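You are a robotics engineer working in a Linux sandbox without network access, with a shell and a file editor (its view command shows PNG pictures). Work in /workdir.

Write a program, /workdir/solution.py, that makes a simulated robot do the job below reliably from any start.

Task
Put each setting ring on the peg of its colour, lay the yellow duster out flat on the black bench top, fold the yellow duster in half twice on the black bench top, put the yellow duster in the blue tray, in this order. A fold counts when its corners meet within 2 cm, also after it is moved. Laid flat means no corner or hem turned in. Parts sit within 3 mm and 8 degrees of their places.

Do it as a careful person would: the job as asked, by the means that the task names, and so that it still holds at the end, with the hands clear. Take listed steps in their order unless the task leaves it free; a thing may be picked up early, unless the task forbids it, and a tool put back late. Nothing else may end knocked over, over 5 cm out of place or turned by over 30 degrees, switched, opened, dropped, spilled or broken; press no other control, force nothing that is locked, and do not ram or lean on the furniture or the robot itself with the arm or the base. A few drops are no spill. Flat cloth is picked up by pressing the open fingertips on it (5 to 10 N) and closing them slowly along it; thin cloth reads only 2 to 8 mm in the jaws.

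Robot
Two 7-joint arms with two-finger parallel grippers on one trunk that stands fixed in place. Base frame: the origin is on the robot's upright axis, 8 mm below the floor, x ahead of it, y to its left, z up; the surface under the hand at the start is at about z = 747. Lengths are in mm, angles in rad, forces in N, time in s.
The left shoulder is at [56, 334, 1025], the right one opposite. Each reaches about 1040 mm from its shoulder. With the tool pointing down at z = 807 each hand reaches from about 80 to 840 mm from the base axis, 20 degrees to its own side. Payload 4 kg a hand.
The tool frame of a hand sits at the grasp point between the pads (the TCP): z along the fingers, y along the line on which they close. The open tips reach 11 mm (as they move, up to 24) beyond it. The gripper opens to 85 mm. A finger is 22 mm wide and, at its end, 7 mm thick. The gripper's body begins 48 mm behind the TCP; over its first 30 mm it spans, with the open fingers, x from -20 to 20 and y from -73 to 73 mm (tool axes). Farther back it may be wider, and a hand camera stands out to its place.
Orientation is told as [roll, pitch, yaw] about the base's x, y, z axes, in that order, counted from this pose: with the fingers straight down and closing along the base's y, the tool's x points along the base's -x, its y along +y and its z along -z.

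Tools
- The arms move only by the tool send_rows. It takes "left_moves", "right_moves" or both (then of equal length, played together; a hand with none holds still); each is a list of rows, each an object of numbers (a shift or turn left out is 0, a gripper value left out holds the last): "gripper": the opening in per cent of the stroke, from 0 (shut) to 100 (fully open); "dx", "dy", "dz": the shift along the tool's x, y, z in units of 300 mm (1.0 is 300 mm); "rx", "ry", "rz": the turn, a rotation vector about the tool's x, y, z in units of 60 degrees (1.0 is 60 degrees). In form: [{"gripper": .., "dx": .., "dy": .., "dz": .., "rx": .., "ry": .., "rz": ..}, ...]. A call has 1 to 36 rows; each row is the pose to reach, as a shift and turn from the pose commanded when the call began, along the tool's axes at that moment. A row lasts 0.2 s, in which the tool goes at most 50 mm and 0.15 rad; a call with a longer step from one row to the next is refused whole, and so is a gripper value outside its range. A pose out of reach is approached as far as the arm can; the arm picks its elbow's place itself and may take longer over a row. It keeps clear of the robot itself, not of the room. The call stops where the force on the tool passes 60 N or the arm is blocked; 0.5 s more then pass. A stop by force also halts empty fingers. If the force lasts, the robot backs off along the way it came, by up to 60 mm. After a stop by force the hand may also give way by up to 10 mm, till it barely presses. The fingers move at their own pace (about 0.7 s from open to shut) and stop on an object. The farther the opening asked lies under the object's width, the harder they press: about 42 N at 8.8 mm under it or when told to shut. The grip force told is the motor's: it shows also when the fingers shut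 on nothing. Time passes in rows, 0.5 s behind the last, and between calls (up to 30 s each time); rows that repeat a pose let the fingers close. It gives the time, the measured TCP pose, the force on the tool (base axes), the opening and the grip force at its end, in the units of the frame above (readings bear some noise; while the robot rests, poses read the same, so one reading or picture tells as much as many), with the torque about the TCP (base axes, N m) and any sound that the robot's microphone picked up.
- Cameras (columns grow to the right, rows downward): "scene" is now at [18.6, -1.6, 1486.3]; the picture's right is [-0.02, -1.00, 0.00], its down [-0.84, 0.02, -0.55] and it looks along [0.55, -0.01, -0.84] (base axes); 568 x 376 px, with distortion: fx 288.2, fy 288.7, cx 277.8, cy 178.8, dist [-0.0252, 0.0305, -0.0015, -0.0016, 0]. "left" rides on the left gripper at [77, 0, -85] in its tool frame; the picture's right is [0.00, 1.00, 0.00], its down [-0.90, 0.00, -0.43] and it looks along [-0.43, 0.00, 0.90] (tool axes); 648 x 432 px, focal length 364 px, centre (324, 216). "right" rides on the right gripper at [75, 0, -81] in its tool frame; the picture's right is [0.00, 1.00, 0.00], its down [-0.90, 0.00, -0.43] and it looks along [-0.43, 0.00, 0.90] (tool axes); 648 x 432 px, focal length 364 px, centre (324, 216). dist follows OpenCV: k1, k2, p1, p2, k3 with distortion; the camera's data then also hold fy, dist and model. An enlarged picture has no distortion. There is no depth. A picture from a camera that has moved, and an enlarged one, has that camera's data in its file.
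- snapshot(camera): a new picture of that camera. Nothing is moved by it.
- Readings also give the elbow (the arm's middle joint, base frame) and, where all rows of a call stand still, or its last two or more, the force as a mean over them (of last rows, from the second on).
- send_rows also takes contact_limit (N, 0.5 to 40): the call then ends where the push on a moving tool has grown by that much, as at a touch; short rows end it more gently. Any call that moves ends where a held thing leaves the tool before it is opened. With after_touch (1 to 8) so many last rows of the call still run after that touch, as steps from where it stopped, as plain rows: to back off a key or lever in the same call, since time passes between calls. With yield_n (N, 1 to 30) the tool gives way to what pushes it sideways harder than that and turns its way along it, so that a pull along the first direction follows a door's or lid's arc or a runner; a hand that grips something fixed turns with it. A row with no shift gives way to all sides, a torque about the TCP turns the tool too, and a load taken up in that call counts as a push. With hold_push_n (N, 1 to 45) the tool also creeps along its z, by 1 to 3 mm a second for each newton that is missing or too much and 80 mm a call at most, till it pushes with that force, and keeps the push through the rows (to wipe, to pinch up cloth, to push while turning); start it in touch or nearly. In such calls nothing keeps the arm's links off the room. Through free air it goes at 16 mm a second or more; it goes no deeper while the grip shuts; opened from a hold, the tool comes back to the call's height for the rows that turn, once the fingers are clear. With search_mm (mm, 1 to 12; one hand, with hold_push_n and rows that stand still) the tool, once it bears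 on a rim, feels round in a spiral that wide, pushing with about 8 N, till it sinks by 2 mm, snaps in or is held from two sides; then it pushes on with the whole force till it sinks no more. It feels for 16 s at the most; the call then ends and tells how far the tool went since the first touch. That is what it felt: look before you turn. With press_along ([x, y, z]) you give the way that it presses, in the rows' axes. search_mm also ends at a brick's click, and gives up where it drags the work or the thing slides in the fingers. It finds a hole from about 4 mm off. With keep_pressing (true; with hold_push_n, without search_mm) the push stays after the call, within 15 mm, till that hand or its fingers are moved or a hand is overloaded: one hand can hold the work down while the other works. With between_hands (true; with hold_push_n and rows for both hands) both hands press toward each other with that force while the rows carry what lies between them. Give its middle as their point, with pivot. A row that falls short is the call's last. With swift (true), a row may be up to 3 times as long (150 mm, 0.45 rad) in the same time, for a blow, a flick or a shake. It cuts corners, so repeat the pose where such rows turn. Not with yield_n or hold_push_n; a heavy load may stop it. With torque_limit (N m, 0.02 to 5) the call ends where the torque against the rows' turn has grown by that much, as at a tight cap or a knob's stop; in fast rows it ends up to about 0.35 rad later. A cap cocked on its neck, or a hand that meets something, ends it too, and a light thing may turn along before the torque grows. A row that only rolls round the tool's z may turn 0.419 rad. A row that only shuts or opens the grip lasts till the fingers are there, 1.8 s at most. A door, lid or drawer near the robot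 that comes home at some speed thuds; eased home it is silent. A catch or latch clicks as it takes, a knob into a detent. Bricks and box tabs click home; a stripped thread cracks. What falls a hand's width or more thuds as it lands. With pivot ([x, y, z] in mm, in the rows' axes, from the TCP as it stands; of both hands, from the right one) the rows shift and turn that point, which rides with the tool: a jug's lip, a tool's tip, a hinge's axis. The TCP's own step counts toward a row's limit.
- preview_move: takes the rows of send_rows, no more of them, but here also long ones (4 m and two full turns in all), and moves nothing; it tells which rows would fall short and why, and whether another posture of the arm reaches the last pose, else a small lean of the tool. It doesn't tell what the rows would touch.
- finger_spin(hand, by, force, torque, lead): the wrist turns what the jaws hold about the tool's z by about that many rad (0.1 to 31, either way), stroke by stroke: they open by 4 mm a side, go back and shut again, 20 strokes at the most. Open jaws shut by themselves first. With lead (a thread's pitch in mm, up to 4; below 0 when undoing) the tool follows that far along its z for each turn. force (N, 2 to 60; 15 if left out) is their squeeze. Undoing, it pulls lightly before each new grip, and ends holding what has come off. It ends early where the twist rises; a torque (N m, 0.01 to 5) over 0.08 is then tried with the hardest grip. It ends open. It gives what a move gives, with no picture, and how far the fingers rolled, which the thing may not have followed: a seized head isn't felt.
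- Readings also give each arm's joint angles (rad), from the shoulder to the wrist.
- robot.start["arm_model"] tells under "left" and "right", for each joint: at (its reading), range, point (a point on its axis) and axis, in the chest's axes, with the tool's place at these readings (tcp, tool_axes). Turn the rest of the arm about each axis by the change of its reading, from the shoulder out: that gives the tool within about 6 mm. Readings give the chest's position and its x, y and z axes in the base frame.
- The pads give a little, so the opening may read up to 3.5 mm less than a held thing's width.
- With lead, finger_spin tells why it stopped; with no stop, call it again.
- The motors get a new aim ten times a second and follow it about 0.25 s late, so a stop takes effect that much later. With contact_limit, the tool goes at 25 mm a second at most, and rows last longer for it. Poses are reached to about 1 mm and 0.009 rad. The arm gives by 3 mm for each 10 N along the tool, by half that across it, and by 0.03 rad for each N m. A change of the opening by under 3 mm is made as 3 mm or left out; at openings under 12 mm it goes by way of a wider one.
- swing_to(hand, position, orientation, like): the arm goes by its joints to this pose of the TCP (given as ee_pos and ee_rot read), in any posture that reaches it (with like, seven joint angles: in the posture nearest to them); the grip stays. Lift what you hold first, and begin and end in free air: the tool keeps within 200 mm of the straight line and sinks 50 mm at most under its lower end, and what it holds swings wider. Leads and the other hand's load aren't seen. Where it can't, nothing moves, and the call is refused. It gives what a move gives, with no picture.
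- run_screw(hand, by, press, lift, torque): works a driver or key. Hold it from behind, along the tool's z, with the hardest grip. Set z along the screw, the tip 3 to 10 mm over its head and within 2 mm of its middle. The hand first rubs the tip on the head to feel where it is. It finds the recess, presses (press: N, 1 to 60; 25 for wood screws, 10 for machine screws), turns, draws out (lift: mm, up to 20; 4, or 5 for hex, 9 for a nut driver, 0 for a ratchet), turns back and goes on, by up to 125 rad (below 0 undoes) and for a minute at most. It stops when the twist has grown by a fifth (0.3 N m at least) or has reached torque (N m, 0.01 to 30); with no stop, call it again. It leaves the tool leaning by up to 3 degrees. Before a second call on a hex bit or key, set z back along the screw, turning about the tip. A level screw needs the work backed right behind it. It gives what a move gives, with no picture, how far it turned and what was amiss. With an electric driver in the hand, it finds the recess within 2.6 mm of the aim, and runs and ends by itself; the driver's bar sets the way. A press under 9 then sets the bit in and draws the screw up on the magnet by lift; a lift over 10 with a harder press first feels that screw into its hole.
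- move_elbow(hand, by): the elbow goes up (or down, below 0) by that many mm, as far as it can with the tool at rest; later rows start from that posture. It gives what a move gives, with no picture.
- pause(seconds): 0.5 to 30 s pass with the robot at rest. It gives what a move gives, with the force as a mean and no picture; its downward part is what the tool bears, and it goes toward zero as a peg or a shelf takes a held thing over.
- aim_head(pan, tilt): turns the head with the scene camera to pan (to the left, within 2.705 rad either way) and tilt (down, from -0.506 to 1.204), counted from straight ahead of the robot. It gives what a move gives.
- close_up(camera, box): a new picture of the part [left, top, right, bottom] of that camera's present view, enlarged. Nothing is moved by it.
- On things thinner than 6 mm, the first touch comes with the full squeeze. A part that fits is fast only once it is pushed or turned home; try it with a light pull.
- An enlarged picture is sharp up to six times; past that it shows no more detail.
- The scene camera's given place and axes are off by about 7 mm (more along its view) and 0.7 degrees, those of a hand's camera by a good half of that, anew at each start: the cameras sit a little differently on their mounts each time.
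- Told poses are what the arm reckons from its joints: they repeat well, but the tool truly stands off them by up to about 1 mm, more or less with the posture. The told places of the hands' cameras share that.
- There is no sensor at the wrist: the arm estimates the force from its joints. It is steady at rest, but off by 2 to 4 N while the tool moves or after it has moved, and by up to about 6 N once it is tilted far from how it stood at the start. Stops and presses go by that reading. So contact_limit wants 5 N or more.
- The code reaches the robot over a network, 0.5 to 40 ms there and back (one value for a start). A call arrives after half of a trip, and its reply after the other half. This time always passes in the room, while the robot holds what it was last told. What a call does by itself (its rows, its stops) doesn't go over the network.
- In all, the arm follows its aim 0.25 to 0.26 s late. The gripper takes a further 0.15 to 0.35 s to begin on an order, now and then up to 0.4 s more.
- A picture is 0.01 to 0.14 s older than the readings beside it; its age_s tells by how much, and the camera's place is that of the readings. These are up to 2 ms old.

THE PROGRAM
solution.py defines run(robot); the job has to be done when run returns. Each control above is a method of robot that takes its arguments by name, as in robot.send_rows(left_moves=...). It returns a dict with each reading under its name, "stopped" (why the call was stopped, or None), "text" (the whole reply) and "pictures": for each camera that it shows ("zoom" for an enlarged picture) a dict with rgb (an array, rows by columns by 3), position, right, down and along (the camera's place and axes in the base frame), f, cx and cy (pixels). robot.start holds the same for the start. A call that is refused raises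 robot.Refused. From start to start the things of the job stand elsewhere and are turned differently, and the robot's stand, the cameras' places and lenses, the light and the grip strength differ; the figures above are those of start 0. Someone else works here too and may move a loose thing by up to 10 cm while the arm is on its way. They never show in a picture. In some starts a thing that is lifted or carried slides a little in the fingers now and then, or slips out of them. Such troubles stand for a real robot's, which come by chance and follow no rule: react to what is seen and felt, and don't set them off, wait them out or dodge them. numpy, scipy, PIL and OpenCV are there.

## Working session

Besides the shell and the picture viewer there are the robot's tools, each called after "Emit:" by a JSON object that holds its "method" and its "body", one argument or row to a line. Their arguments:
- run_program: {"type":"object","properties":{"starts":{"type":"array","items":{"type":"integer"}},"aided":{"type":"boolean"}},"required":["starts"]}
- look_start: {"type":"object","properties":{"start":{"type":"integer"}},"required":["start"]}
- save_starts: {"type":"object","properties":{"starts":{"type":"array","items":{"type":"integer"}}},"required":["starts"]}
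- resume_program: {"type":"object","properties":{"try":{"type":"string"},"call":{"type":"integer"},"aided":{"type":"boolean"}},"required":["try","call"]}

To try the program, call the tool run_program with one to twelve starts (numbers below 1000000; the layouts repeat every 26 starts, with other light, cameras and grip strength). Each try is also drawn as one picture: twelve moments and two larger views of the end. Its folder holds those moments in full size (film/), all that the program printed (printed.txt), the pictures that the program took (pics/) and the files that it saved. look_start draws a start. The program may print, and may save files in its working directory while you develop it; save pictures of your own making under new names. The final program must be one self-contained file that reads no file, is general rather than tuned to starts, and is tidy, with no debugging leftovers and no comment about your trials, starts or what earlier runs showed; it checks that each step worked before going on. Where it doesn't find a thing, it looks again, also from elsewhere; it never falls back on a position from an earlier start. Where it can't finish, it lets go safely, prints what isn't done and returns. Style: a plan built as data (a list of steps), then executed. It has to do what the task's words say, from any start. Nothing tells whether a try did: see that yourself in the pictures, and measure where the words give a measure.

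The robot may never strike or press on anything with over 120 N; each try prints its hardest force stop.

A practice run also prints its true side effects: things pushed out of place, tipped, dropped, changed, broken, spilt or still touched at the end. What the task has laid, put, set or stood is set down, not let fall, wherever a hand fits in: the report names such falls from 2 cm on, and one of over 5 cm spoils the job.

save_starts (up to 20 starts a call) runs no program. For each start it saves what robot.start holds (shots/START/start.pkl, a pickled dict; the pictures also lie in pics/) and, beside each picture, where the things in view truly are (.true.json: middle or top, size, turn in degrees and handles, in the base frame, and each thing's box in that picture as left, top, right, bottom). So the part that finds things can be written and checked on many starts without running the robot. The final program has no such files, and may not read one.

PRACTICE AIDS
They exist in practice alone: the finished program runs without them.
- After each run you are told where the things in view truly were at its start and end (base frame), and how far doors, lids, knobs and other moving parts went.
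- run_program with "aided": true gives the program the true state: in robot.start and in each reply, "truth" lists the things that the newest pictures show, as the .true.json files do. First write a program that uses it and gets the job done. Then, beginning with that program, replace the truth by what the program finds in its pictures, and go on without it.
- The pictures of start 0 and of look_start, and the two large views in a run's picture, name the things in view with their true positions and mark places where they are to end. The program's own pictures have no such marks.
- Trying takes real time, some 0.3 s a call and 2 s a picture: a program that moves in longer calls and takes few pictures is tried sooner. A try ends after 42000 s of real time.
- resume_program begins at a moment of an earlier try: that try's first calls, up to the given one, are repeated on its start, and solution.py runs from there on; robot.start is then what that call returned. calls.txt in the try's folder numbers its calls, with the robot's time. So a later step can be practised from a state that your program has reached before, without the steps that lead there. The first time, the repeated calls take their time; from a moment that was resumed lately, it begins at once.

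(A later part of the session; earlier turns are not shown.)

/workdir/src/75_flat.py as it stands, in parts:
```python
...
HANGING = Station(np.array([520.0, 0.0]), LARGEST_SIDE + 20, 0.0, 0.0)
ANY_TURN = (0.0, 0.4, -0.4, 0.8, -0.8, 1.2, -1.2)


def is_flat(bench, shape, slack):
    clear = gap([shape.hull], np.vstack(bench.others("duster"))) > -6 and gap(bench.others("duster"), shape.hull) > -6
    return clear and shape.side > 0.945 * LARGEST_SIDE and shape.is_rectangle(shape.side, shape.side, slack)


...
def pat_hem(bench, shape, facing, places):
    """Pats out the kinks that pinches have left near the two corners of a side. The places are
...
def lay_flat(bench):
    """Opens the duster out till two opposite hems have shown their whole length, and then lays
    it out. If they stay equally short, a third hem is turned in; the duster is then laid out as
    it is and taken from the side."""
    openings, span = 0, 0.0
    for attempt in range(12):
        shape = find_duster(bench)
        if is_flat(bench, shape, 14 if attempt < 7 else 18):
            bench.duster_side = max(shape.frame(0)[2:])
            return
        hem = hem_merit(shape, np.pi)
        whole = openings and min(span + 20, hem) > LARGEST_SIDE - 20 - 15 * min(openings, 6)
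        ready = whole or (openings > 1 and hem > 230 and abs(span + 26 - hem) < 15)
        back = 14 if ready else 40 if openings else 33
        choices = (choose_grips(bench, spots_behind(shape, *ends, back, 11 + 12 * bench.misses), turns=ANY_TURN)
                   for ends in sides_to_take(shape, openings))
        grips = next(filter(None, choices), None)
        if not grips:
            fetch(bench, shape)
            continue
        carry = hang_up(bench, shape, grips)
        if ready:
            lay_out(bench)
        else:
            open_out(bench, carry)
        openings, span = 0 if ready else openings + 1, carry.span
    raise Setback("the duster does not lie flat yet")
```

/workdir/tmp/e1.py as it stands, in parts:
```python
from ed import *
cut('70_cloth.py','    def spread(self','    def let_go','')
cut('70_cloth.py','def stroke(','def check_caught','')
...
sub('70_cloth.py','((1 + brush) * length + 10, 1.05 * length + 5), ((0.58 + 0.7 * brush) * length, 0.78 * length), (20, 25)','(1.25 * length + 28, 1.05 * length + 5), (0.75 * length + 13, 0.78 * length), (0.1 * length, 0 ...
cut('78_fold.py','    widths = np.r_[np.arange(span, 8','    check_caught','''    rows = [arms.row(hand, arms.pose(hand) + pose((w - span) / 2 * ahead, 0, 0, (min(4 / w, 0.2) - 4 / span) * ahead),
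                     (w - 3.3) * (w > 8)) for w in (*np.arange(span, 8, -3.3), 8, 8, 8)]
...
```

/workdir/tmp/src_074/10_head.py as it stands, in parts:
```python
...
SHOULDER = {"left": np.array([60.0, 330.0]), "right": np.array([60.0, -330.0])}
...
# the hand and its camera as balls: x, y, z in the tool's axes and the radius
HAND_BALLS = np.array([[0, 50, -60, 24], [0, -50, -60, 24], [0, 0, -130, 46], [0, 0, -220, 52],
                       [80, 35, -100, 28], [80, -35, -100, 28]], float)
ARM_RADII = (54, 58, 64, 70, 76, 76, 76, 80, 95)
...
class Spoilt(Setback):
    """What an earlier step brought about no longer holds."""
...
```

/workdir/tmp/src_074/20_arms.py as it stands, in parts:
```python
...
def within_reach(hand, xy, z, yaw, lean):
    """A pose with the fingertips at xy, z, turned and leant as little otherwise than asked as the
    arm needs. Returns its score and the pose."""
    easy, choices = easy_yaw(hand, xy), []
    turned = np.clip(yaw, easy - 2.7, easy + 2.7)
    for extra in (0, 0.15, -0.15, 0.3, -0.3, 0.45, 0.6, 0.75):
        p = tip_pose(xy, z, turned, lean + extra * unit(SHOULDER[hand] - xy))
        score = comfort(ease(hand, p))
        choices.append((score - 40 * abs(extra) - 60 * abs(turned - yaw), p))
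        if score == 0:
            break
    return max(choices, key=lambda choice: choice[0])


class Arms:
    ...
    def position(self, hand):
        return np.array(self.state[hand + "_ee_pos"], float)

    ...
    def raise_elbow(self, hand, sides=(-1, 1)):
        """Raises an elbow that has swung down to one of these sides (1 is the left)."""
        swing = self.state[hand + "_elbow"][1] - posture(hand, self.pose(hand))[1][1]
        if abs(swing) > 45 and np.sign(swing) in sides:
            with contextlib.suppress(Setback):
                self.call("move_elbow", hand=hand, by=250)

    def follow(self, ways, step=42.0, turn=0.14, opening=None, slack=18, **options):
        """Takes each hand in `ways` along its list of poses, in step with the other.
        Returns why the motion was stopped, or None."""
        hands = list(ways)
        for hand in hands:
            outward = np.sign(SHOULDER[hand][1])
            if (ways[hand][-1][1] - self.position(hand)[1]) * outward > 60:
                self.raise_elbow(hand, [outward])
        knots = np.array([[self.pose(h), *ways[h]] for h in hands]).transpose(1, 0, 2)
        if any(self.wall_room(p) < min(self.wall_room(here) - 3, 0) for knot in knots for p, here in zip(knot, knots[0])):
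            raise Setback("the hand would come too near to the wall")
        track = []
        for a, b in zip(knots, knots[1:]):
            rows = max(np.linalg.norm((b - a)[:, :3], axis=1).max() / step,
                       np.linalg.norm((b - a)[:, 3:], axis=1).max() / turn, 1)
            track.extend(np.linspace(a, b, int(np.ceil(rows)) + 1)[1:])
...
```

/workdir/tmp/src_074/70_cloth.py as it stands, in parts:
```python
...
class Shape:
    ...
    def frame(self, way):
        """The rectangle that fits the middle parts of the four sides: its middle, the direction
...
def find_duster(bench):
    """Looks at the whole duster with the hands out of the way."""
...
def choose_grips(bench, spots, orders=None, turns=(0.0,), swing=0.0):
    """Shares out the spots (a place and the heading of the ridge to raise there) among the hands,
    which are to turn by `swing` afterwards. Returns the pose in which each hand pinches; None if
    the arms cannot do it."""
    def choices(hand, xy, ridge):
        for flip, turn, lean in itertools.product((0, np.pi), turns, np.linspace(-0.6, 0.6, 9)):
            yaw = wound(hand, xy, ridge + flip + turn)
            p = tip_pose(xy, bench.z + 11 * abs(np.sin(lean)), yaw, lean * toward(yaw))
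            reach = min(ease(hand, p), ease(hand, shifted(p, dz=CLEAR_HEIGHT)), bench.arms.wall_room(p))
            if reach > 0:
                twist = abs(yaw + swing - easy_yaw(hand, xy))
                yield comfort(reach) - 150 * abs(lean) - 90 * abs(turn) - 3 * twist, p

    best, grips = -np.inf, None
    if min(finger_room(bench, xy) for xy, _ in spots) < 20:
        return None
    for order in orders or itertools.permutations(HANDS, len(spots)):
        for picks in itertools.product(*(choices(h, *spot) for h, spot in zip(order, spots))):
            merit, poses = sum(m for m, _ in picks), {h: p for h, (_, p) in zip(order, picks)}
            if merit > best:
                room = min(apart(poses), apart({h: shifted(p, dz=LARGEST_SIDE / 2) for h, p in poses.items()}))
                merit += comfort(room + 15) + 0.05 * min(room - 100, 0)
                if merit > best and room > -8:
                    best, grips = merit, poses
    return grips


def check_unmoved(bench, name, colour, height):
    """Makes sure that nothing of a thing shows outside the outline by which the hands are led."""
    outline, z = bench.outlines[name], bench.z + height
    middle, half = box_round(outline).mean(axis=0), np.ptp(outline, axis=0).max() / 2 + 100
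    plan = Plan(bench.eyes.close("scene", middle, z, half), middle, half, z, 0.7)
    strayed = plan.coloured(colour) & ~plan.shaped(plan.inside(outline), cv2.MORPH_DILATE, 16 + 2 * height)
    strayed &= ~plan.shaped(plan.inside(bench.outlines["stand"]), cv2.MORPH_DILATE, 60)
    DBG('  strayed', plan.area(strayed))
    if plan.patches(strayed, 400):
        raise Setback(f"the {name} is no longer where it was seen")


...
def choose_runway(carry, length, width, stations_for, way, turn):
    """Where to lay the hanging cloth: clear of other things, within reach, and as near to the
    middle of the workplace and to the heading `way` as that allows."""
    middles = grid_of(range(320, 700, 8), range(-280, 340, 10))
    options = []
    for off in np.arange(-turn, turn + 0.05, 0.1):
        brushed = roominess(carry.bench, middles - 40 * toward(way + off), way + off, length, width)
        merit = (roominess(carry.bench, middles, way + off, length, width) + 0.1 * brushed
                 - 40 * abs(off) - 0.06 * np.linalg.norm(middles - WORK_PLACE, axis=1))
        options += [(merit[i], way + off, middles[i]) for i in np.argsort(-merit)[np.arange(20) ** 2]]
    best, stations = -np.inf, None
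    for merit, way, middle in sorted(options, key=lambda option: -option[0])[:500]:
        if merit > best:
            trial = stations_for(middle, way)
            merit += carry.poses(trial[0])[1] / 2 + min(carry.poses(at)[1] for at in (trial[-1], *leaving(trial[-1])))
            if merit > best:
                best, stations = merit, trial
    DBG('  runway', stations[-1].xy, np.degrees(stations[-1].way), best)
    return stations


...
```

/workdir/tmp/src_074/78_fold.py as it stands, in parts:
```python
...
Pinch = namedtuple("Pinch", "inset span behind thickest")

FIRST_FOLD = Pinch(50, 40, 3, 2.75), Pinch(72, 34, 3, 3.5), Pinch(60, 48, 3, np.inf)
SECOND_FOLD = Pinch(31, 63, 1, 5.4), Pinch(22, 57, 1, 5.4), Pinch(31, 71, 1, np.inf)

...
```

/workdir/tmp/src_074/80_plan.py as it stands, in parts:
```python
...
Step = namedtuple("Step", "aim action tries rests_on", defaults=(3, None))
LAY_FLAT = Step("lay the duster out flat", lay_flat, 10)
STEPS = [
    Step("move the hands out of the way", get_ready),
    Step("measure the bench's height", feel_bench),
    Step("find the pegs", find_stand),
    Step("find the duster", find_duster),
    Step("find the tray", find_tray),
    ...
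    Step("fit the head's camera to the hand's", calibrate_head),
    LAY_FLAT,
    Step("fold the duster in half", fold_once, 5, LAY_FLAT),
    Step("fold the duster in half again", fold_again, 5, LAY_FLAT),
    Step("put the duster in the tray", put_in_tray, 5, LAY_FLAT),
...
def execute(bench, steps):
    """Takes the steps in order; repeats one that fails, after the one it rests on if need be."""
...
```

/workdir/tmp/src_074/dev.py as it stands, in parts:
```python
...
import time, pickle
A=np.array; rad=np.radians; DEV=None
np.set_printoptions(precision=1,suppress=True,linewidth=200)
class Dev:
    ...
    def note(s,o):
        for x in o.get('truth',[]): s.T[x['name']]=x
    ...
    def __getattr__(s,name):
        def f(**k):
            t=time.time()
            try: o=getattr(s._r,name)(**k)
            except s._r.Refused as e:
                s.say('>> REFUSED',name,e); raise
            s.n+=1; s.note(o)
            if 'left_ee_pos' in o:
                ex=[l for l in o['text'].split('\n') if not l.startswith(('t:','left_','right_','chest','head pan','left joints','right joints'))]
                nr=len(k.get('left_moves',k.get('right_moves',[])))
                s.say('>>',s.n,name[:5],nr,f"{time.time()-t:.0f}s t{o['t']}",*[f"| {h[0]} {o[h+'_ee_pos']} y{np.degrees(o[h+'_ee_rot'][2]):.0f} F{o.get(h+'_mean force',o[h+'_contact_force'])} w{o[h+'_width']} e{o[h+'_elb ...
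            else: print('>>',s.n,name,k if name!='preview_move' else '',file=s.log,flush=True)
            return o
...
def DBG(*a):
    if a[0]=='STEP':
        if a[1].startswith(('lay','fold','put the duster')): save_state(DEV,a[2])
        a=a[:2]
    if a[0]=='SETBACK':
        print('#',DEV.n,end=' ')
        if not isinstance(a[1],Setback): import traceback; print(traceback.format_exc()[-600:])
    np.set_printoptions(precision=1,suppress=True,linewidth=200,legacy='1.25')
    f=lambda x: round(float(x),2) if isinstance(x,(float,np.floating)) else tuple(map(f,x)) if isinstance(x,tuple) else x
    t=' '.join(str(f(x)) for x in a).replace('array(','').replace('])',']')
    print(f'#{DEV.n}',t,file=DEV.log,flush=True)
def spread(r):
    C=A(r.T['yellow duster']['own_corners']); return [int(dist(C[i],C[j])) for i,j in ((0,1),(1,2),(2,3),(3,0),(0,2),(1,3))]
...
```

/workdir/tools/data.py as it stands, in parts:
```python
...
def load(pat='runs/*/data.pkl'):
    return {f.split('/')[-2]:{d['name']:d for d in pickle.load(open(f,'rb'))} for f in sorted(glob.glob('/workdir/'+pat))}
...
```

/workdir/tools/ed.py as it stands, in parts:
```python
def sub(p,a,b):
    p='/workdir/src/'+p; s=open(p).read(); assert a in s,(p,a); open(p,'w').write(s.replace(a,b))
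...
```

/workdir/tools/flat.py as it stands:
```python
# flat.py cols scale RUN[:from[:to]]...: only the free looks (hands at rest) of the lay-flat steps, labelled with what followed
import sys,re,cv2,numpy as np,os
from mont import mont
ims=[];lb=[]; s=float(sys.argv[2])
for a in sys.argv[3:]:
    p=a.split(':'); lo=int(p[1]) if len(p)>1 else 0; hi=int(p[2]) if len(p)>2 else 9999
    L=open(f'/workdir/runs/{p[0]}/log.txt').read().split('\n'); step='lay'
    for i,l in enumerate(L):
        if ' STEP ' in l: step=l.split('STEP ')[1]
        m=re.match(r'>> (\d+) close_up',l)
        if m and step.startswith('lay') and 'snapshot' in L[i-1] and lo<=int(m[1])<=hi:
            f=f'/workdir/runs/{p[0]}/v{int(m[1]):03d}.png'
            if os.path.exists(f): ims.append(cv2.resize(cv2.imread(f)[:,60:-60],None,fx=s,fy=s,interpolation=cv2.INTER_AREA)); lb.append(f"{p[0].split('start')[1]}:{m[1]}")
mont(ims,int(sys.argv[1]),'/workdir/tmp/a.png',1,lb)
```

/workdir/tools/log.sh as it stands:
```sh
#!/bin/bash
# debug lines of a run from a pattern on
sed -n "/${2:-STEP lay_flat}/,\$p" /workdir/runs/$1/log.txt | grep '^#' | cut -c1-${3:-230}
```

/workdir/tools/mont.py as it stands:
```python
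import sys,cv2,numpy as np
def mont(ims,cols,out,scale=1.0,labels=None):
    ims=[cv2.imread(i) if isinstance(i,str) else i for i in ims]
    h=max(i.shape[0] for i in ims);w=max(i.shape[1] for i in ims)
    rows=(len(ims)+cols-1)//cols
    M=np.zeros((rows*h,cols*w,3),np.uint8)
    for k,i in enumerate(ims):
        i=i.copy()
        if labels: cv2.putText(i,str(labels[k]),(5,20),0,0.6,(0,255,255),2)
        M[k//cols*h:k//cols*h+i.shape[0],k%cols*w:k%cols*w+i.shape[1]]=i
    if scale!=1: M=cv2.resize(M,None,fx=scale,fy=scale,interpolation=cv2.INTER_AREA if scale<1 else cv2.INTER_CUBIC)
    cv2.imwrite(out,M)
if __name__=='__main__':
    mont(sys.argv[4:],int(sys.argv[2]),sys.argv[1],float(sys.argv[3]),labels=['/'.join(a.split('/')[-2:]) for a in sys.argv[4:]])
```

```bash
cd /workdir && export PYTHONPATH=$PYTHONPATH:tools && python3 - <<'X'
from ed import *
sub('10_head.py',"""HAND_BALLS = np.array([[0, 50, -60, 24], [0, -50, -60, 24], [0, 0, -130, 46], [0, 0, -220, 52],
                       [80, 35, -100, 28], [80, -35, -100, 28]], float)""","""HAND_BALLS = np.array([[0, 50, -60, 24], [0, -50, -60, 24], [0, 0, -105, 51], [0, 0, -160, 51],
                       [0, 0, -220, 52], [80, 35, -100, 28], [80, -35, -100, 28]], float)""")
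sub('70_cloth.py',"if merit > best and room > -8:","if merit > best and room > 0:")
sub('20_arms.py',"(0, 0.15, -0.15, 0.3, -0.3, 0.45, 0.6, 0.75)","(0, 0.15, -0.15, 0.3, -0.3, 0.45, 0.6, 0.75, 0.9, 1.05)")
sub('70_cloth.py',"range(-280, 340, 10)","range(-280, 380, 10)")
sub('20_arms.py',"""            outward = np.sign(SHOULDER[hand][1])
            if (ways[hand][-1][1] - self.position(hand)[1]) * outward > 60:
                self.raise_elbow(hand, [outward])""","""            if max(abs(p[1] - self.position(hand)[1]) for p in ways[hand]) > 60:
                self.raise_elbow(hand, [np.sign(SHOULDER[hand][1])])""")
sub('dev.py',"            s.n+=1; s.note(o)\n","            s.n+=1; s.note(o)\n            if s.n>MOST: raise SystemExit('dev guard')\n")
sub('dev.py',"DEV=None","DEV=None; MOST=600")
X
python3 tools/lay.py 073 074; python3 tools/folds.py $(cd runs; ls -d 073_* 074_*) 2>&1 | cut -c1-200 | head -90
```

```text
73/ 29 n1 [3.9, 3.6]  pre -11,  6   4,  3 | F2  -4,  5  -9,  7  -6, 10 = 12 | [3.6]  T   1,  7  -7,  6  -4,  9 = 10
73/ 33 n1 [4.4, 3.7]  pre  -1,  4  -2,  4 | F2  -4,  3  -5,  6  -5,  5 = 11 | [3.2]  T  -1,  7  -4,  6  -4,  4 = 11
73/ 35 n1 [3.9, 3.9]  pre -14,  6  20, 54 | F2   9, -1  -7,  4  -2,  7 = 17 | [5.9]  T  18, 11  -2, 13  -1,  6 = 22
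73/ 36 n1 [4.0, 3.5]  pre   0,  8  -1,  3 | F2  -2, -5  -3,  3  -3,  3 =  9 | [3.5]  T  -1,  0  -5,  4  -4,  1 =  8
73/ 38 n1 [3.6, 3.6]  pre -14,  5   6,  1 | F2   2,  7 -26, 31  -1,  6 = 41
73/ 38 n1 [3.6, 3.6]  pre   2,  1  -4, 19 | F2  -1, -1  -5,  7 -19, 18 = 31
73/ 38 n1 [3.6, 3.6]  pre   5,  3  -5, 17 | F2  -7,  2  -8, 13  -8, 13 = 16 | [4.0]  T  -6,  5  -7, 12  -7, 11 = 15
73/ 39 n2 [4.0, 3.2]  pre  -3,  5   0,  8 | F2   4, -3  -2,  3  -3, 12 = 19 | [3.6]  T   2, -1  -2,  1  -4, 11 = 15
73/ 40 n1 [4.3, 3.7]  pre -14,  5   3, 17 | F2  13, -5  -2,  0   0,  9 = 19 | [8.4]  T  16,  3   0,  2   2,  7 = 17
74/ 27 n3 [4.0, 3.6]  pre  -4,  8   1,  1 | F2   8,-14  -8,  2   9, -9 = 23
74/ 52 n1 [4.1, 4.1]  pre  -3,  5  -3,  3 | F2   2, -1  -2,  3  -2, -1 =  6 | [3.7]  T   6,  1  -2,  3  -2, -1 =  9
74/ 53 n1 [4.4, 3.3]  pre   5,  7  -2,  3 | F2  -8, -2  -7, 18  -5,  2 = 20 | [4.4]  T   1,  2  -7, 20  -4,  4 = 22
74/ 54 n1 [3.6, 3.6]  pre   3,  5  -2,  8 | F2 -15, 12 -13, 17 -11,  6 = 22 | [3.2]  T -16, 15 -16, 17 -13,  5 = 24
74/ 56 n1 [3.6, 3.6]  pre  -8, 13   2,  4 | F2  -5,  1 -11,  7   0,  4 = 13 | [2.8]  T   3,  6 -11,  9   1,  4 = 15
74/ 57 n1 [4.0, 4.5]  pre  -7,  7   0,  5 | F2   7, -6  -5,  4  -3,  7 = 20 | [3.5]  T   6, -1  -6,  2  -2,  4 = 13
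74/ 58 n1 [4.3, 3.6]  pre  -8, -1  51,  0 | F2  -1, 28 -15, 32   4,  6 = 36
74/ 60 n1 [3.5, 3.1]  pre  -6,  6   1,  4 | F2  -3,  3  -4,  4  -1,  6 =  8 | [4.3]  T  14,  7  -1,  8   0,  6 = 17
74/ 60 n3 [3.9, 6.6]  pre   6,  0 -18,  7 | F2 -12, -2 -18,  4 -20, 11 = 23 | [4.3]  T -14, 12 -20, 15 -22, 13 = 25
74/ 63 n1 [3.9, 3.2]  pre  -2,  7  -3,  2 | F2  -2,  0  -5,  7  -4, -1 = 10 | [3.7]  T   0,  5  -6,  9  -4,  0 = 11
74/ 67 n1 [4.0, 3.6]  pre -14, 17  18, 19 | F2   2,  8 -18, 28   9, 22 = 35
mean  -1, -1  -7,  6  -4,  5 sd   8,  6   4,  5   6,  6 | transfer adds   4,  5   0,  2   0, -1 sd   5,  3   2,  4   1,  1
073_start27 | L#138  [352,345,354,343] z[10,0,0,0] | F1#140 w [] z[10,0,0,0] | L#142  [352,345,354,343] z[10,0,0,0] | F1#144 w [] z[10,0,0,0] | L#146  [352,345,354,343] z[10,0,0,0] | F1#148 w [] z[10,
073_start29 | L#168  [353,350,353,347] z[4,0,0,0] | F1#181 w[2.3,2.9] [5,13] z[5,0,1,0] | F2#194 w[3.9,3.6] [12,4,5,6,11,5] z[0,1,3,4] | T#215 w[3.6] [10,4,8,7,9,5] z[0,1,3,5]
073_start33 | L#231  [347,356,341,353] z[0,0,0,1] | F1#244 w[2.3,2.1] [4,4] z[3,0,0,2] | F2#257 w[4.4,3.7] [5,7,1,3,2,8] z[9,0,0,8] | T#278 w[3.2] [7,6,2,3,4,8] z[9,0,1,8]
073_start35 | L#202  [348,342,352,347] z[0,14,0,1] | F1#224 w[2.0,2.0] [58,15] z[0,0,5,0] | F2#237 w[3.9,3.9] [7,6,17,9,8,14] z[0,1,4,2] | T#258 w[5.9] [6,7,21,21,13,20] z[0,3,11,4]
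073_start36 | L#164  [353,348,354,349] z[0,0,5,1] | F1#177 w[2.4,1.9] [8,3] z[2,0,0,3] | F2#191 w[4.0,3.5] [8,0,4,5,8,4] z[6,5,3,0] | T#212 w[3.5] [5,2,4,1,3,6] z[5,5,4,0]
073_start38 | L#136  [354,351,345,347] z[4,0,1,1] | F1#149 w[2.1,3.1] [6,15] z[7,2,5,0] | F2#162 w[3.6,3.6] [6,35,37,7,41,3] z[0,1,4,3] | L#309  [354,334,341,350] z[0,2,12,2] | F1#322 w[2.3,2.1] [19,2
073_start39 | L#175  [347,352,349,337] z[13,0,0,0] | F1#189 w[2.3,2.3] [10,16] z[0,0,4,3] | F2#212 w[4.0,3.2] [9,13,5,8,4,17] z[9,1,0,9] | T#233 w[3.6] [10,12,2,4,2,14] z[6,2,0,7]
073_start40 | L#176  [352,350,344,345] z[7,0,0,0] | F1#207 w[2.5,3.1] [17,15] z[7,0,4,0] | F2#220 w[4.3,3.7] [9,9,16,14,2,19] z[0,2,6,5] | T#241 w[8.4] [8,6,16,16,2,14] z[0,2,7,5]
074_start27 | L#136  [351,348,354,345] z[9,2,0,1] | F1#158 w[2.0,2.3] [8,3] z[0,2,0,1] | F2#189 w[4.0,3.6] [20,23,17,13,5,8] z[1,2,0,1] | L#206  [12,21,281,282] z[0,10,7,13] | L#219  [32,17,43,30] z[0
074_start52 | L#167  [354,352,354,346] z[0,1,3,0] | F1#180 w[2.2,1.9] [6,4] z[1,0,0,1] | F2#194 w[4.1,4.1] [6,4,2,2,4,4] z[4,3,1,0] | T#224 w[3.7] [8,4,2,6,9,4] z[4,3,2,0]
074_start53 | L#230  [352,344,354,348] z[7,0,0,0] | F1#243 w[1.9,2.2] [9,4] z[0,2,1,0] | F2#256 w[4.4,3.3] [16,20,8,5,5,20] z[4,5,6,0] | T#289 w[4.4] [17,20,2,5,5,21] z[6,7,5,0]
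074_start54 | L#151  [353,347,348,351] z[0,0,0,1] | F1#165 w[2.3,2.0] [8,6] z[1,4,5,0] | F2#178 w[3.6,3.6] [19,12,11,5,7,22] z[6,1,0,5] | T#208 w[3.2] [22,14,12,2,10,23] z[6,2,0,5]
074_start56 | L#190  [348,355,347,353] z[5,1,1,0] | F1#203 w[2.4,2.0] [4,15] z[0,0,2,3] | F2#216 w[3.6,3.6] [11,4,5,8,13,5] z[3,3,0,7] | T#246 w[2.8] [13,4,7,14,14,3] z[6,5,0,7]
074_start57 | L#139  [352,347,348,343] z[0,0,3,0] | F1#152 w[2.5,2.5] [5,10] z[1,0,5,8] | F2#165 w[4.0,4.5] [8,4,16,9,6,16] z[0,0,8,11] | T#195 w[3.5] [5,4,12,6,6,10] z[0,1,9,9]
074_start58 | L#136  [350,344,352,346] z[6,0,0,0] | F1#168 w[2.5,3.6] [51,8] z[4,1,0,1] | F2#181 w[4.3,3.6] [7,32,14,28,35,23] z[0,2,7,7] | L#183  [7,32,14,28] z[0,2,7,7] | L#198  [18,32,81,60] z[0,15
074_start60 | L#191  [356,349,350,351] z[10,6,5,0] | F1#205 w[2.3,2.3] [4,8] z[6,0,0,6] | F2#218 w[3.5,3.1] [6,3,1,4,6,3] z[0,1,4,7] | T#248 w[4.3] [6,2,16,16,8,14] z[0,1,8,7] | L#381  [344,344,354,35
074_start63 | L#258  [351,349,351,347] z[0,2,5,2] | F1#271 w[2.1,2.3] [7,4] z[0,0,0,4] | F2#284 w[3.9,3.2] [8,8,4,2,2,9] z[4,4,2,0] | T#314 w[3.7] [7,9,4,5,6,11] z[5,4,3,0]
074_start67 | L#224  [336,348,354,346] z[0,6,11,19] | L#236  [332,289,355,321] z[0,44,49,53] | L#442  [336,263,352,271] z[1,10,0,1] | L#661  [355,264,357,261] z[0,0,2,2] | L#839  [328,353,300,331] z[0
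```

```bash
cd /workdir && export PYTHONPATH=$PYTHONPATH:tools && python3 - <<'X'
from ed import *
s=open('/workdir/src/75_flat.py').read()
s+='''

def pat_corners(bench):
    """Pats the duster flat where it has been pinched, and measures it."""
    for facing, places in PATS.items():
        pat_hem(bench, find_duster(bench), facing, places)
    shape = find_duster(bench)
    if not is_flat(bench, shape, 14):
        raise Spoilt("the duster does not lie flat")
    bench.duster_side = max(shape.frame(0)[2:])
'''
s=s.replace('''            bench.duster_side = max(shape.frame(0)[2:])
            return
''','''            return
''')
s=s.replace('''ANY_TURN = (0.0, 0.4, -0.4, 0.8, -0.8, 1.2, -1.2)
''','''ANY_TURN = (0.0, 0.4, -0.4, 0.8, -0.8, 1.2, -1.2)
PATS = {0.0: [(54, 14), (40, 36), (40, 14), (26, 14), (11, 12)],
        np.pi: [(40, 14), (26, 36), (26, 14), (11, 58), (11, 36), (11, 12)]}
''')
open('/workdir/src/75_flat.py','w').write(s)
sub('80_plan.py','''    LAY_FLAT,
''','''    LAY_FLAT,
    Step("pat the duster's corners flat", pat_corners, 5, LAY_FLAT),
''')
sub('78_fold.py',"FIRST_FOLD = Pinch(50, 40, 3, 2.75), Pinch(72, 34, 3, 3.5), Pinch(60, 48, 3, np.inf)","FIRST_FOLD = Pinch(50, 40, 3, 3.5), Pinch(72, 34, 3, np.inf)")
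sub('78_fold.py',"Pinch(31, 63, 1, 5.4), Pinch(22, 57, 1, 5.4), Pinch(31, 71, 1, np.inf)","Pinch(31, 63, 2, 5.4), Pinch(22, 57, 2, 5.4), Pinch(31, 71, 2, np.inf)")
sub('dev.py',"('lay','fold','put the duster')","('lay','pat','fold','put the duster')")
X
cat tools/folds.py; tools/res.sh 074_start67 104 <<'X'
globals()['MOST']=260
execute(b,STEPS[-6:])
print(spread(r))
X
```

```text
# per-stage corner report + montage of the looks after each fold
import sys,re,glob,cv2,numpy as np
from mont import mont
ims=[];lb=[]
for run in sys.argv[1:]:
    step=None; rows=[]
    for l in open(f'/workdir/runs/{run}/log.txt'):
        if ' STEP ' in l: step=l.split('STEP ')[1].strip(); rows.append([step,None,None,''])
        if ' pinch ' in l and rows: rows[-1][3]=l.split('pinch')[1].strip()
        m=re.match(r'#(\d+) TRUE (\S+) (\[.*?\]) (.*)',l)
        if m and rows: rows[-1][1:3]=int(m[1]),np.array(eval(m[4]))
    out=run
    for step,n,C,w in rows:
        if n is None or not step.startswith(('lay','fold','put the d')): continue
        d=[int(round(np.linalg.norm((C[i]-C[j])[:2]))) for i,j in ((0,1),(1,2),(2,3),(3,0),(0,2),(1,3))]
        tag={'lay':'L','put':'T'}.get(step[:3],'F2' if 'again' in step else 'F1')
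        out+=f" | {tag}#{n} {'' if tag=='L' else 'w'+w.replace(' ','')} {[x for x in d if x<200] if tag!='L' else d[:4]} z{(C[:,2]-C[:,2].min()).tolist()}".replace(', ',',')
        ims.append(cv2.resize(cv2.imread(f'/workdir/runs/{run}/v{n:03d}.png')[:,70:-70],None,fx=0.62,fy=0.62,interpolation=cv2.INTER_AREA)); lb.append(f"{run.split('start')[1]}:{n}")
    print(out)
mont(ims,4 if len(ims)<=8 else 6 if len(ims)%4 else 8 if len(ims)>20 else 4,'/workdir/tmp/a.png',1,lb)
```

Emit:
{"method": "resume_program", "body": {
  "try": "074_start67",
  "call": 104,
  "aided": true
}}

```text
start 67: the program ran to its end; ended at 528 s after 165 calls; force stops 0; side effects: none; picture: runs/077_start67/film.png
truly, at the start (base frame, mm): wooden peg stand middle [697.0, 156.0, 749.0], turned -121.0 degrees; white-banded setting ring middle [588.0, 272.0, 737.0], turned -135.0 degrees; blue-banded setting ring middle [775.0, 367.0, 737.0], turned 157.0 degrees; green-banded setting ring middle [689.0, 320.0, 737.0], turned -107.0 degrees; red-banded setting ring middle [486.0, 267.0, 737.0], turned 147.0 degrees; yellow duster middle [761.0, -96.0, 753.0], its own corners [[685.0, -15.0, 731.0], [666.0, -175.0, 731.0], [821.0, -80.0, 762.0], [776.0, 17.0, 731.0]], 20% lying open; black bench top top [712.0, -90.0, 730.0], turned -94.0 degrees; tray top [717.0, -410.0, 734.0], turned -88.0 degrees; blue tray middle [717.0, -410.0, 743.0], turned -88.0 degrees
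truly, at the end (base frame, mm): wooden peg stand middle [697.0, 156.0, 749.0], turned -122.0 degrees; white-banded setting ring middle [741.0, 229.0, 755.0], turned -109.0 degrees; blue-banded setting ring middle [715.0, 186.0, 755.0], turned 176.0 degrees; green-banded setting ring middle [686.0, 139.0, 755.0], turned -89.0 degrees; red-banded setting ring middle [655.0, 88.0, 755.0], turned 167.0 degrees; yellow duster middle [483.0, 356.0, 731.0], its own corners [[322.0, 541.0, 742.0], [294.0, 197.0, 736.0], [648.0, 166.0, 737.0], [670.0, 520.0, 733.0]], 100% lying open; black bench top top [712.0, -90.0, 730.0], turned -94.0 degrees; tray top [717.0, -410.0, 734.0], turned -88.0 degrees
# 110 Could not lay the duster out flat this time: the duster is no longer where it was seen
# 116 Could not lay the duster out flat this time: the duster is no longer where it was seen
# 122 Could not lay the duster out flat this time: the duster is no longer where it was seen
# 128 Could not lay the duster out flat this time: the duster is no longer where it was seen
# 134 Could not lay the duster out flat this time: the duster is no longer where it was seen
# 140 Could not lay the duster out flat this time: the duster is no longer where it was seen
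# 146 Could not lay the duster out flat this time: the duster is no longer where it was seen
# 152 Could not lay the duster out flat this time: the duster is no longer where it was seen
# 158 Could not lay the duster out flat this time: the duster is no longer where it was seen
# 164 Could not lay the duster out flat this time: the duster is no longer where it was seen
Not done: lay the duster out flat; pat the duster's corners flat; fold the duster in half; fold the duster in half again; put the duster in the tray; see that the rings are still on their pegs
[345, 355, 354, 348, 496, 495]
```

```bash
cd /workdir && export PYTHONPATH=$PYTHONPATH:tools && tools/log.sh 077_start67 'STEP lay' 170 | grep -v "hem " | head -60; python3 tools/flat.py 4 0.6 077_start67:0:112; ls runs/077_start67/pics | tail -8
```

```text
#3 STEP lay the duster out flat
#6 TRUE 0.2 [161, 184, 111, 96, 153, 221] [[685, -15, 731], [666, -175, 731], [821, -80, 762], [776, 17, 731]]
#6   grips ('left', [714.8, -34.2], [285. ,  -4.5,  16.6]) ('right', [ 697.1, -161.9], [82.1,  0. ,  0. ]) 62.94
#9   strayed 0.0
#11   pinch [1.6, 2.9]
#14   span 307.48
#15   runway [625.7 341.7] -3.66 -57.23
#17 TRUE 0.75 [326, 236, 354, 250, 443, 391] [[615, 514, 746], [590, 188, 742], [356, 154, 731], [365, 508, 731]]
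#22 TRUE 0.79 [342, 235, 354, 242, 434, 409] [[607, 509, 736], [591, 167, 748], [356, 154, 731], [365, 508, 731]]
#22   grips ('left', [404.6, 492.4], [268.4,  -0. ,  -0. ]) ('right', [395.1, 162.6], [268.4,  -0. ,  -0. ]) 173.49
#26   strayed 6.12
#28   pinch [2.3, 2.9]
#31   runway [625.7 341.7] -3.66 -53.48
#33 TRUE 0.84 [354, 260, 350, 261, 443, 433] [[349, 545, 732], [326, 191, 733], [586, 170, 731], [609, 520, 733]]
#36 TRUE 0.83 [354, 247, 334, 264, 421, 436] [[351, 535, 733], [338, 181, 733], [585, 185, 741], [615, 518, 733]]
#43 TRUE 0.88 [354, 264, 350, 266, 442, 439] [[351, 535, 733], [338, 181, 733], [602, 170, 733], [617, 520, 733]]
#43   grips ('left', [395. , 528.3], [267.3,  -0. ,  -0. ]) ('right', [378.9, 187.7], [267.3,  -0. ,  -0. ]) 184.38
#47   strayed 255.1
#49   pinch [2.9, 2.3]
#52   runway [625.7 341.7] -3.66 -53.48
#55 TRUE 0.84 [351, 259, 355, 269, 447, 434] [[612, 518, 733], [593, 167, 733], [334, 167, 731], [343, 522, 731]]
#58 TRUE 0.83 [330, 260, 354, 269, 435, 429] [[626, 500, 754], [595, 172, 733], [335, 177, 731], [359, 531, 731]]
#61 TRUE 0.85 [346, 263, 355, 266, 445, 434] [[614, 513, 737], [592, 167, 733], [329, 171, 731], [348, 526, 731]]
#67 TRUE 0.87 [347, 267, 355, 270, 446, 438] [[618, 511, 741], [596, 164, 736], [329, 171, 731], [348, 526, 731]]
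#67   grips ('left', [385.6, 489.9], [267.1,  -0. ,  -0. ]) ('right', [369.9, 179.3], [267.1,  -0. ,  -0. ]) 154.69
#71   strayed 222.45
#73   pinch [2.3, 2.9]
#76   span 303.41
#77   runway [625.7 341.7] -3.66 -53.48
#80 TRUE 0.83 [354, 260, 353, 264, 440, 440] [[348, 546, 733], [332, 192, 733], [592, 179, 733], [612, 532, 733]]
#83 TRUE 0.82 [355, 249, 330, 260, 421, 432] [[355, 545, 732], [340, 190, 733], [589, 195, 743], [615, 524, 732]]
#90 TRUE 0.87 [354, 264, 348, 266, 441, 439] [[355, 545, 732], [340, 191, 733], [604, 181, 733], [621, 529, 734]]
#90   grips ('left', [366.9, 522.3], [267.8,  -0. ,  -0. ]) ('right', [354.3, 199.6], [267.8,  -0. ,  -0. ]) 160.37
#94   strayed 226.53
#96   pinch [2.9, 2.3]
#99   runway [334.3 359.3] 176.34 -149.83
#107 TRUE 1.0 [344, 348, 354, 346, 495, 490] [[324, 541, 745], [301, 197, 733], [648, 166, 737], [670, 520, 733]]
#107   rect [355.4 356.7 346.4 356.4] misfit 7.28 blunt 12.83 wavy 14.8 area 1.03
#107   grips ('left', [363.3, 536.1], [265.,  -0.,  -0.]) ('right', [333.9, 199.3], [265.,  -0.,  -0.]) 146.17
#110   strayed 706.12
#110 SETBACK the duster is no longer where it was seen
#111 STEP lay the duster out flat
#113 TRUE 1.0 [344, 353, 354, 346, 495, 493] [[324, 541, 743], [296, 198, 738], [648, 166, 737], [670, 520, 733]]
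#113   rect [357.4 355.7 349.3 354.4] misfit 4.89 blunt 11.86 wavy 12.88 area 1.02
#113   grips ('left', [359.9, 518.2], [265.,  -0.,  -0.]) ('right', [331.9, 199.4], [265.,  -0.,  -0.]) 142.85
#116   strayed 608.16
#116 SETBACK the duster is no longer where it was seen
#117 STEP lay the duster out flat
#119 TRUE 1.0 [345, 354, 354, 346, 495, 494] [[324, 541, 743], [295, 197, 738], [648, 166, 737], [670, 520, 733]]
#119   rect [357.5 358.8 349.1 354.4] misfit 5.83 blunt 11.46 wavy 12.92 area 1.02
#119   grips ('left', [358.6, 516.1], [264.8,  -0. ,  -0. ]) ('right', [330. , 200.4], [264.8,  -0. ,  -0. ]) 140.62
#122   strayed 581.63
#122 SETBACK the duster is no longer where it was seen
#123 STEP lay the duster out flat
#125 TRUE 1.0 [344, 354, 354, 346, 495, 494] [[324, 541, 743], [295, 198, 738], [648, 166, 737], [670, 520, 733]]
#125   rect [358.6 356.  351.4 353.5] misfit 3.76 blunt 11.96 wavy 12.54 area 1.02
#125   grips ('left', [358.6, 516.2], [264.6,  -0. ,  -0. ]) ('right', [328.9, 199.6], [264.6,  -0. ,  -0. ]) 140.29
#128   strayed 597.96
#128 SETBACK the duster is no longer where it was seen
#129 STEP lay the duster out flat
298_zoom.json
298_zoom.png
300_scene.json
300_scene.png
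301_zoom.json
301_zoom.png
304_zoom.json
304_zoom.png
```

View /workdir/tmp/a.png

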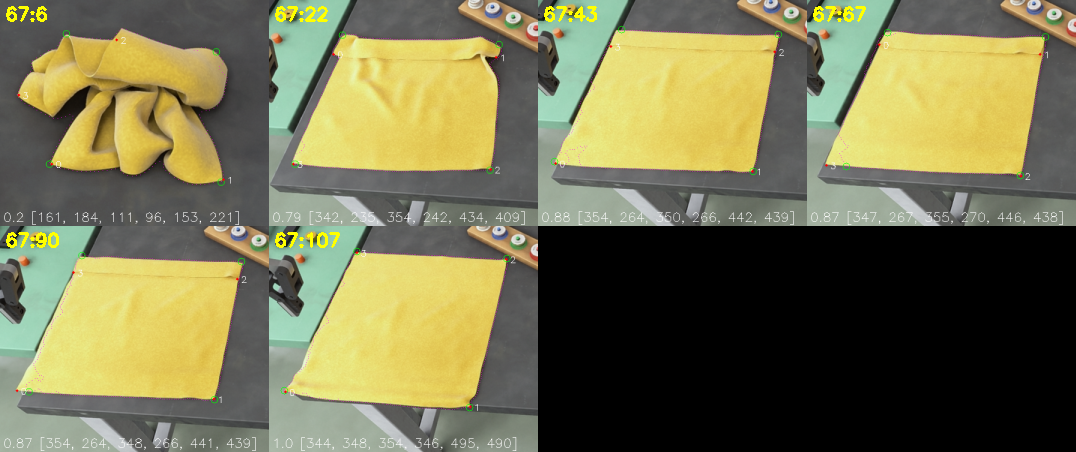

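```bash
cd /workdir && sed -n '/^class Plan/,/^def /p' src/30_views.py src/40_finding.py | head -90; sed -n '/^class Eyes/,/def calibrate/p' src/30_views.py; python3 - <<'X'
import pickle,cv2,numpy as np
S={s['n']:s for s in pickle.load(open('/workdir/runs/077_start67/shapes.pkl','rb'))}
s=S[107]; rgb=s['rgb']; print(rgb.shape)
hsv=cv2.cvtColor(np.float32(rgb)/255,cv2.COLOR_RGB2HSV)
for (x,y) in [(50,315),(70,280),(80,300),(100,280),(150,250),(250,200),(330,100)]: print((x,y),rgb[y,x],hsv[y,x].round(2))
X
```

```text
class Plan:
    """A view redrawn as a map of the level z: columns run along x, rows along y."""

    def __init__(self, view, middle, half, z, scale=1.0):
        self.view, self.z, self.scale = view, z, scale
        self.origin = np.asarray(middle, float)[:2] - half
        steps = np.arange(int(2 * half * scale) + 1) / scale
        self.grid = np.stack(np.meshgrid(steps, steps), axis=-1) + self.origin
        at = view.pixels(self.grid, z).astype(np.float32)
        self.seen = ((at > 1) & (at < np.array(view.rgb.shape[1::-1]) - 2)).all(axis=2)
        self.rgb = cv2.remap(view.rgb, at, None, cv2.INTER_LINEAR, None, cv2.BORDER_REPLICATE)
        smooth = cv2.GaussianBlur(self.rgb, (0, 0), 0.8)
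        self.hue, self.saturation, self.value = cv2.split(cv2.cvtColor(smooth, cv2.COLOR_RGB2HSV))

    def cells(self, xy):
        return (np.asarray(xy, float) - self.origin) * self.scale

    def coloured(self, colour):
        vivid = (self.saturation > HUES[colour][2]) & (self.value > 22)
        return has_hue(self.hue, colour) & vivid & self.seen

    def disc(self, across):
        size = 2 * int(across * self.scale / 2) + 1
        return cv2.getStructuringElement(cv2.MORPH_ELLIPSE, (size, size))

    def shaped(self, mask, operation, across):
        return cv2.morphologyEx(mask.astype(np.uint8), operation, self.disc(across)) > 0

    def inside(self, polygon):
        mask = np.zeros(self.seen.shape, np.uint8)
        return cv2.fillPoly(mask, [np.round(self.cells(polygon)).astype(np.int32)], 1) > 0

    def area(self, mask):
        return mask.sum() / self.scale ** 2

    def patches(self, mask, least):
        """The connected parts of a mask that cover `least` mm² or more, the largest first."""
        count, labels, stats, _ = cv2.connectedComponentsWithStats(mask.astype(np.uint8))
        areas = stats[:, cv2.CC_STAT_AREA] / self.scale ** 2
        return [labels == i for i in np.argsort(-areas) if i and areas[i] >= least]

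    def sample(self, image, xy):
        at = self.cells(xy).astype(np.float32)
        return cv2.remap(image, at, None, cv2.INTER_LINEAR, None, cv2.BORDER_REPLICATE)


class Eyes:
    """Takes pictures, and learns how each camera truly sits."""

    def __init__(self, robot, arms):
        self.robot, self.arms = robot, arms
        self.errors = {camera: np.zeros(6) for camera in ("scene", *HANDS)}
        self.last = {}
        for camera, picture in robot.start["pictures"].items():
            self.keep(camera, picture)

    def mount(self, camera):
        if camera == "scene":
            return np.zeros(3), np.eye(3)
        return self.arms.position(camera), self.arms.axes(camera)

    def keep(self, camera, picture):
        origin, mount = self.mount(camera)
        self.last[camera] = origin, View(picture, mount, self.errors[camera])
        return self.last[camera][1]

    def whole(self, camera):
        return self.keep(camera, self.robot.snapshot(camera=camera)["pictures"][camera])

    def close(self, camera, xy, z, half):
        """An enlarged view of everything within `half` mm of a point."""
        (origin, mount), (then, view) = self.mount(camera), self.last[camera]
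        rim = np.array([[*p, z] for p in circle(xy, half)])
        rim = then + (rim - origin) @ mount @ view.mount.T
        at = np.array([view.pixels(p[:2], p[2]) for p in rim])
        full = np.array(view.rgb.shape[1::-1])
        size = full * np.clip((np.ptp(at, axis=0) / full).max(), 1 / 6, 1)
        first = np.clip((at.min(axis=0) + at.max(axis=0) - size) / 2, 0, full - size)
        box = [int(round(v)) for v in (*first, *(first + size))]
        picture = self.robot.close_up(camera=camera, box=box)["pictures"]["zoom"]
        return View(picture, mount, self.errors[camera])

    def seat(self, hand):
        """A hand camera's place and its line of sight, in the tool's axes."""
        origin, view = self.last[hand]
        return view.mount.T @ (view.place - origin), view.mount.T @ view.axes[:, 2]

    def calibrate(self, camera, misfit, unknowns=()):
        """Sets the camera's error, and returns the unknowns, that make misfit(unknowns) least."""
        error = self.errors[camera]
class Eyes:
    """Takes pictures, and learns how each camera truly sits."""

    def __init__(self, robot, arms):
        self.robot, self.arms = robot, arms
        self.errors = {camera: np.zeros(6) for camera in ("scene", *HANDS)}
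        self.last = {}
        for camera, picture in robot.start["pictures"].items():
            self.keep(camera, picture)

    def mount(self, camera):
        if camera == "scene":
            return np.zeros(3), np.eye(3)
        return self.arms.position(camera), self.arms.axes(camera)

    def keep(self, camera, picture):
        origin, mount = self.mount(camera)
        self.last[camera] = origin, View(picture, mount, self.errors[camera])
        return self.last[camera][1]

    def whole(self, camera):
        return self.keep(camera, self.robot.snapshot(camera=camera)["pictures"][camera])

    def close(self, camera, xy, z, half):
        """An enlarged view of everything within `half` mm of a point."""
        (origin, mount), (then, view) = self.mount(camera), self.last[camera]
        rim = np.array([[*p, z] for p in circle(xy, half)])
        rim = then + (rim - origin) @ mount @ view.mount.T
        at = np.array([view.pixels(p[:2], p[2]) for p in rim])
        full = np.array(view.rgb.shape[1::-1])
        size = full * np.clip((np.ptp(at, axis=0) / full).max(), 1 / 6, 1)
        first = np.clip((at.min(axis=0) + at.max(axis=0) - size) / 2, 0, full - size)
        box = [int(round(v)) for v in (*first, *(first + size))]
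        picture = self.robot.close_up(camera=camera, box=box)["pictures"]["zoom"]
        return View(picture, mount, self.errors[camera])

    def seat(self, hand):
        """A hand camera's place and its line of sight, in the tool's axes."""
        origin, view = self.last[hand]
        return view.mount.T @ (view.place - origin), view.mount.T @ view.axes[:, 2]

    def calibrate(self, camera, misfit, unknowns=()):
(377, 568, 3)
(50, 315) [163 177 160] [1.0941e+02 1.0000e-01 6.9000e-01]
(70, 280) [157 171 154] [1.0941e+02 1.0000e-01 6.7000e-01]
(80, 300) [158 173 155] [1.1e+02 1.0e-01 6.8e-01]
(100, 280) [159 168 150] [90.    0.11  0.66]
(150, 250) [236 236 134] [60.    0.43  0.93]
(250, 200) [236 225 121] [54.26  0.49  0.93]
(330, 100) [236 224 119] [53.85  0.5   0.93]
```

View /workdir/runs/077_start67/v107.png

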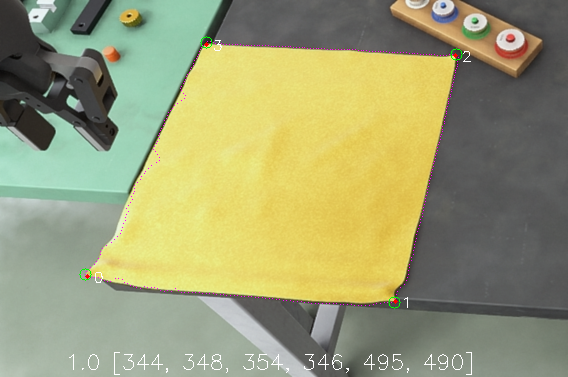

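```bash
cd /workdir && cat > tmp/t9.py <<'X'
import pickle,cv2,numpy as np,glob
rows=[]
for f in sorted(glob.glob('/workdir/runs/0[4-7]*/shapes.pkl')):
    try: S=pickle.load(open(f,'rb'))
    except Exception: continue
    q=[]
    for s in S[::3]:
        hsv=cv2.cvtColor(cv2.GaussianBlur(np.float32(s['rgb']),(0,0),1),cv2.COLOR_RGB2HSV)
        m=((abs(hsv[...,0]-53)<14)&(hsv[...,1]>0.3)).astype(np.uint8)
        n,l,st,_=cv2.connectedComponentsWithStats(m)
        if n<2: continue
        k=1+st[1:,4].argmax(); c=cv2.erode(np.uint8(l==k),np.ones((9,9)))>0
        if c.sum()<100: continue
        o=cv2.dilate(np.uint8(l==k),np.ones((9,9)))==0
        wood=cv2.erode(np.uint8(o&(abs(hsv[...,0]-45)<25)&(hsv[...,1]>0.2)&(hsv[...,2]>60)),np.ones((7,7)))>0
        q.append([*np.percentile(hsv[c][:,0],[1,99]),*np.percentile(hsv[c][:,1],[1,50]),*(np.r_[np.percentile(hsv[wood][:,0],[50,99]),np.percentile(hsv[wood][:,1],[50,99])] if wood.sum()>300 else [0]*4)])
    if q:
        q=np.array(q); rows.append((f.split('/')[3],q[:,0].min(),q[:,1].max(),q[:,2].min(),q[:,3].min(),*q[:,4:].max(0)))
rows.sort(key=lambda r:r[3])
seen=set()
for r in rows:
    k=r[0].split('start')[1]
    if k in seen: continue
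    seen.add(k); print(r[0],'hue %.0f-%.0f sat1%% %.2f med %.2f | other hue %.0f %.0f sat %.2f %.2f'%r[1:])
X
python3 tmp/t9.py; grep -n '"yellow"\|"warm"' src/[0-8]*.py
```

```text
065_start32 hue 40-60 sat1% 0.34 med 0.55 | other hue 33 41 sat 0.46 0.54
074_start58 hue 40-56 sat1% 0.35 med 0.62 | other hue 33 38 sat 0.49 0.57
041_start26 hue 41-64 sat1% 0.35 med 0.53 | other hue 33 40 sat 0.49 0.56
074_start52 hue 40-60 sat1% 0.35 med 0.56 | other hue 32 37 sat 0.48 0.56
041_start8 hue 40-61 sat1% 0.35 med 0.56 | other hue 32 42 sat 0.49 0.55
074_start54 hue 40-54 sat1% 0.35 med 0.61 | other hue 33 38 sat 0.50 0.58
074_start67 hue 40-61 sat1% 0.36 med 0.54 | other hue 35 63 sat 0.51 0.76
065_start34 hue 40-58 sat1% 0.36 med 0.62 | other hue 33 40 sat 0.49 0.56
073_start40 hue 40-60 sat1% 0.37 med 0.59 | other hue 33 35 sat 0.49 0.55
041_start35 hue 40-56 sat1% 0.37 med 0.58 | other hue 30 33 sat 0.54 0.59
074_start56 hue 40-60 sat1% 0.37 med 0.59 | other hue 0 0 sat 0.00 0.00
041_start13 hue 41-54 sat1% 0.37 med 0.60 | other hue 33 36 sat 0.48 0.62
041_start31 hue 40-59 sat1% 0.37 med 0.64 | other hue 32 35 sat 0.49 0.56
050_start29 hue 40-56 sat1% 0.37 med 0.59 | other hue 33 36 sat 0.48 0.58
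074_start57 hue 40-48 sat1% 0.37 med 0.66 | other hue 32 34 sat 0.50 0.57
040_start15 hue 40-54 sat1% 0.38 med 0.64 | other hue 34 38 sat 0.47 0.54
065_start36 hue 40-60 sat1% 0.38 med 0.61 | other hue 33 39 sat 0.47 0.56
040_start5 hue 40-47 sat1% 0.38 med 0.66 | other hue 31 34 sat 0.50 0.56
065_start28 hue 40-52 sat1% 0.38 med 0.62 | other hue 32 35 sat 0.54 0.57
050_start39 hue 40-52 sat1% 0.39 med 0.63 | other hue 32 44 sat 0.52 0.61
040_start0 hue 40-52 sat1% 0.39 med 0.63 | other hue 32 33 sat 0.50 0.57
065_start30 hue 40-57 sat1% 0.39 med 0.61 | other hue 33 35 sat 0.51 0.54
073_start38 hue 40-55 sat1% 0.39 med 0.64 | other hue 0 0 sat 0.00 0.00
074_start60 hue 40-48 sat1% 0.40 med 0.64 | other hue 33 35 sat 0.50 0.56
050_start41 hue 40-51 sat1% 0.40 med 0.66 | other hue 33 35 sat 0.49 0.55
074_start63 hue 40-53 sat1% 0.40 med 0.65 | other hue 33 36 sat 0.48 0.57
041_start4 hue 40-56 sat1% 0.40 med 0.62 | other hue 33 34 sat 0.51 0.54
073_start33 hue 40-50 sat1% 0.41 med 0.64 | other hue 32 35 sat 0.48 0.56
041_start27 hue 40-50 sat1% 0.41 med 0.65 | other hue 34 35 sat 0.48 0.57
074_start53 hue 41-53 sat1% 0.42 med 0.63 | other hue 33 63 sat 0.49 0.75
src/10_head.py:42:        "yellow": (51, 13, 0.45), "warm": (40, 28, 0.2)}
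src/40_finding.py:41:    wood, discs = plan.coloured("warm"), {}
src/50_bench.py:193:        for new in tops_of(Plan(view, middle, 260, z), "warm", BLOCK_HEIGHT, 4000):
src/70_cloth.py:100:    yellow, dull = plan.coloured("yellow"), plan.coloured("warm")
src/70_cloth.py:195:    check_unmoved(bench, "duster", "yellow", 2)
```

```bash
cd /workdir && export PYTHONPATH=$PYTHONPATH:tools && python3 - <<'X'
from ed import *
sub('10_head.py','"yellow": (51, 13, 0.45)','"yellow": (52, 14, 0.33)')
sub('70_cloth.py','''    DBG('  strayed\'''','''    for point, inward in bench.edges:
        strayed &= (plan.grid - point) @ inward > 0
    DBG('  strayed\'''')
X
sed -i "s/not step.startswith(('lay','fold','put the d'))/not step.startswith(('lay','pat','fold','put the d'))/; s/{'lay':'L','put':'T'}/{'lay':'L','put':'T','pat':'L'}/" tools/folds.py; tools/full.sh
```

```text
(no output)
```

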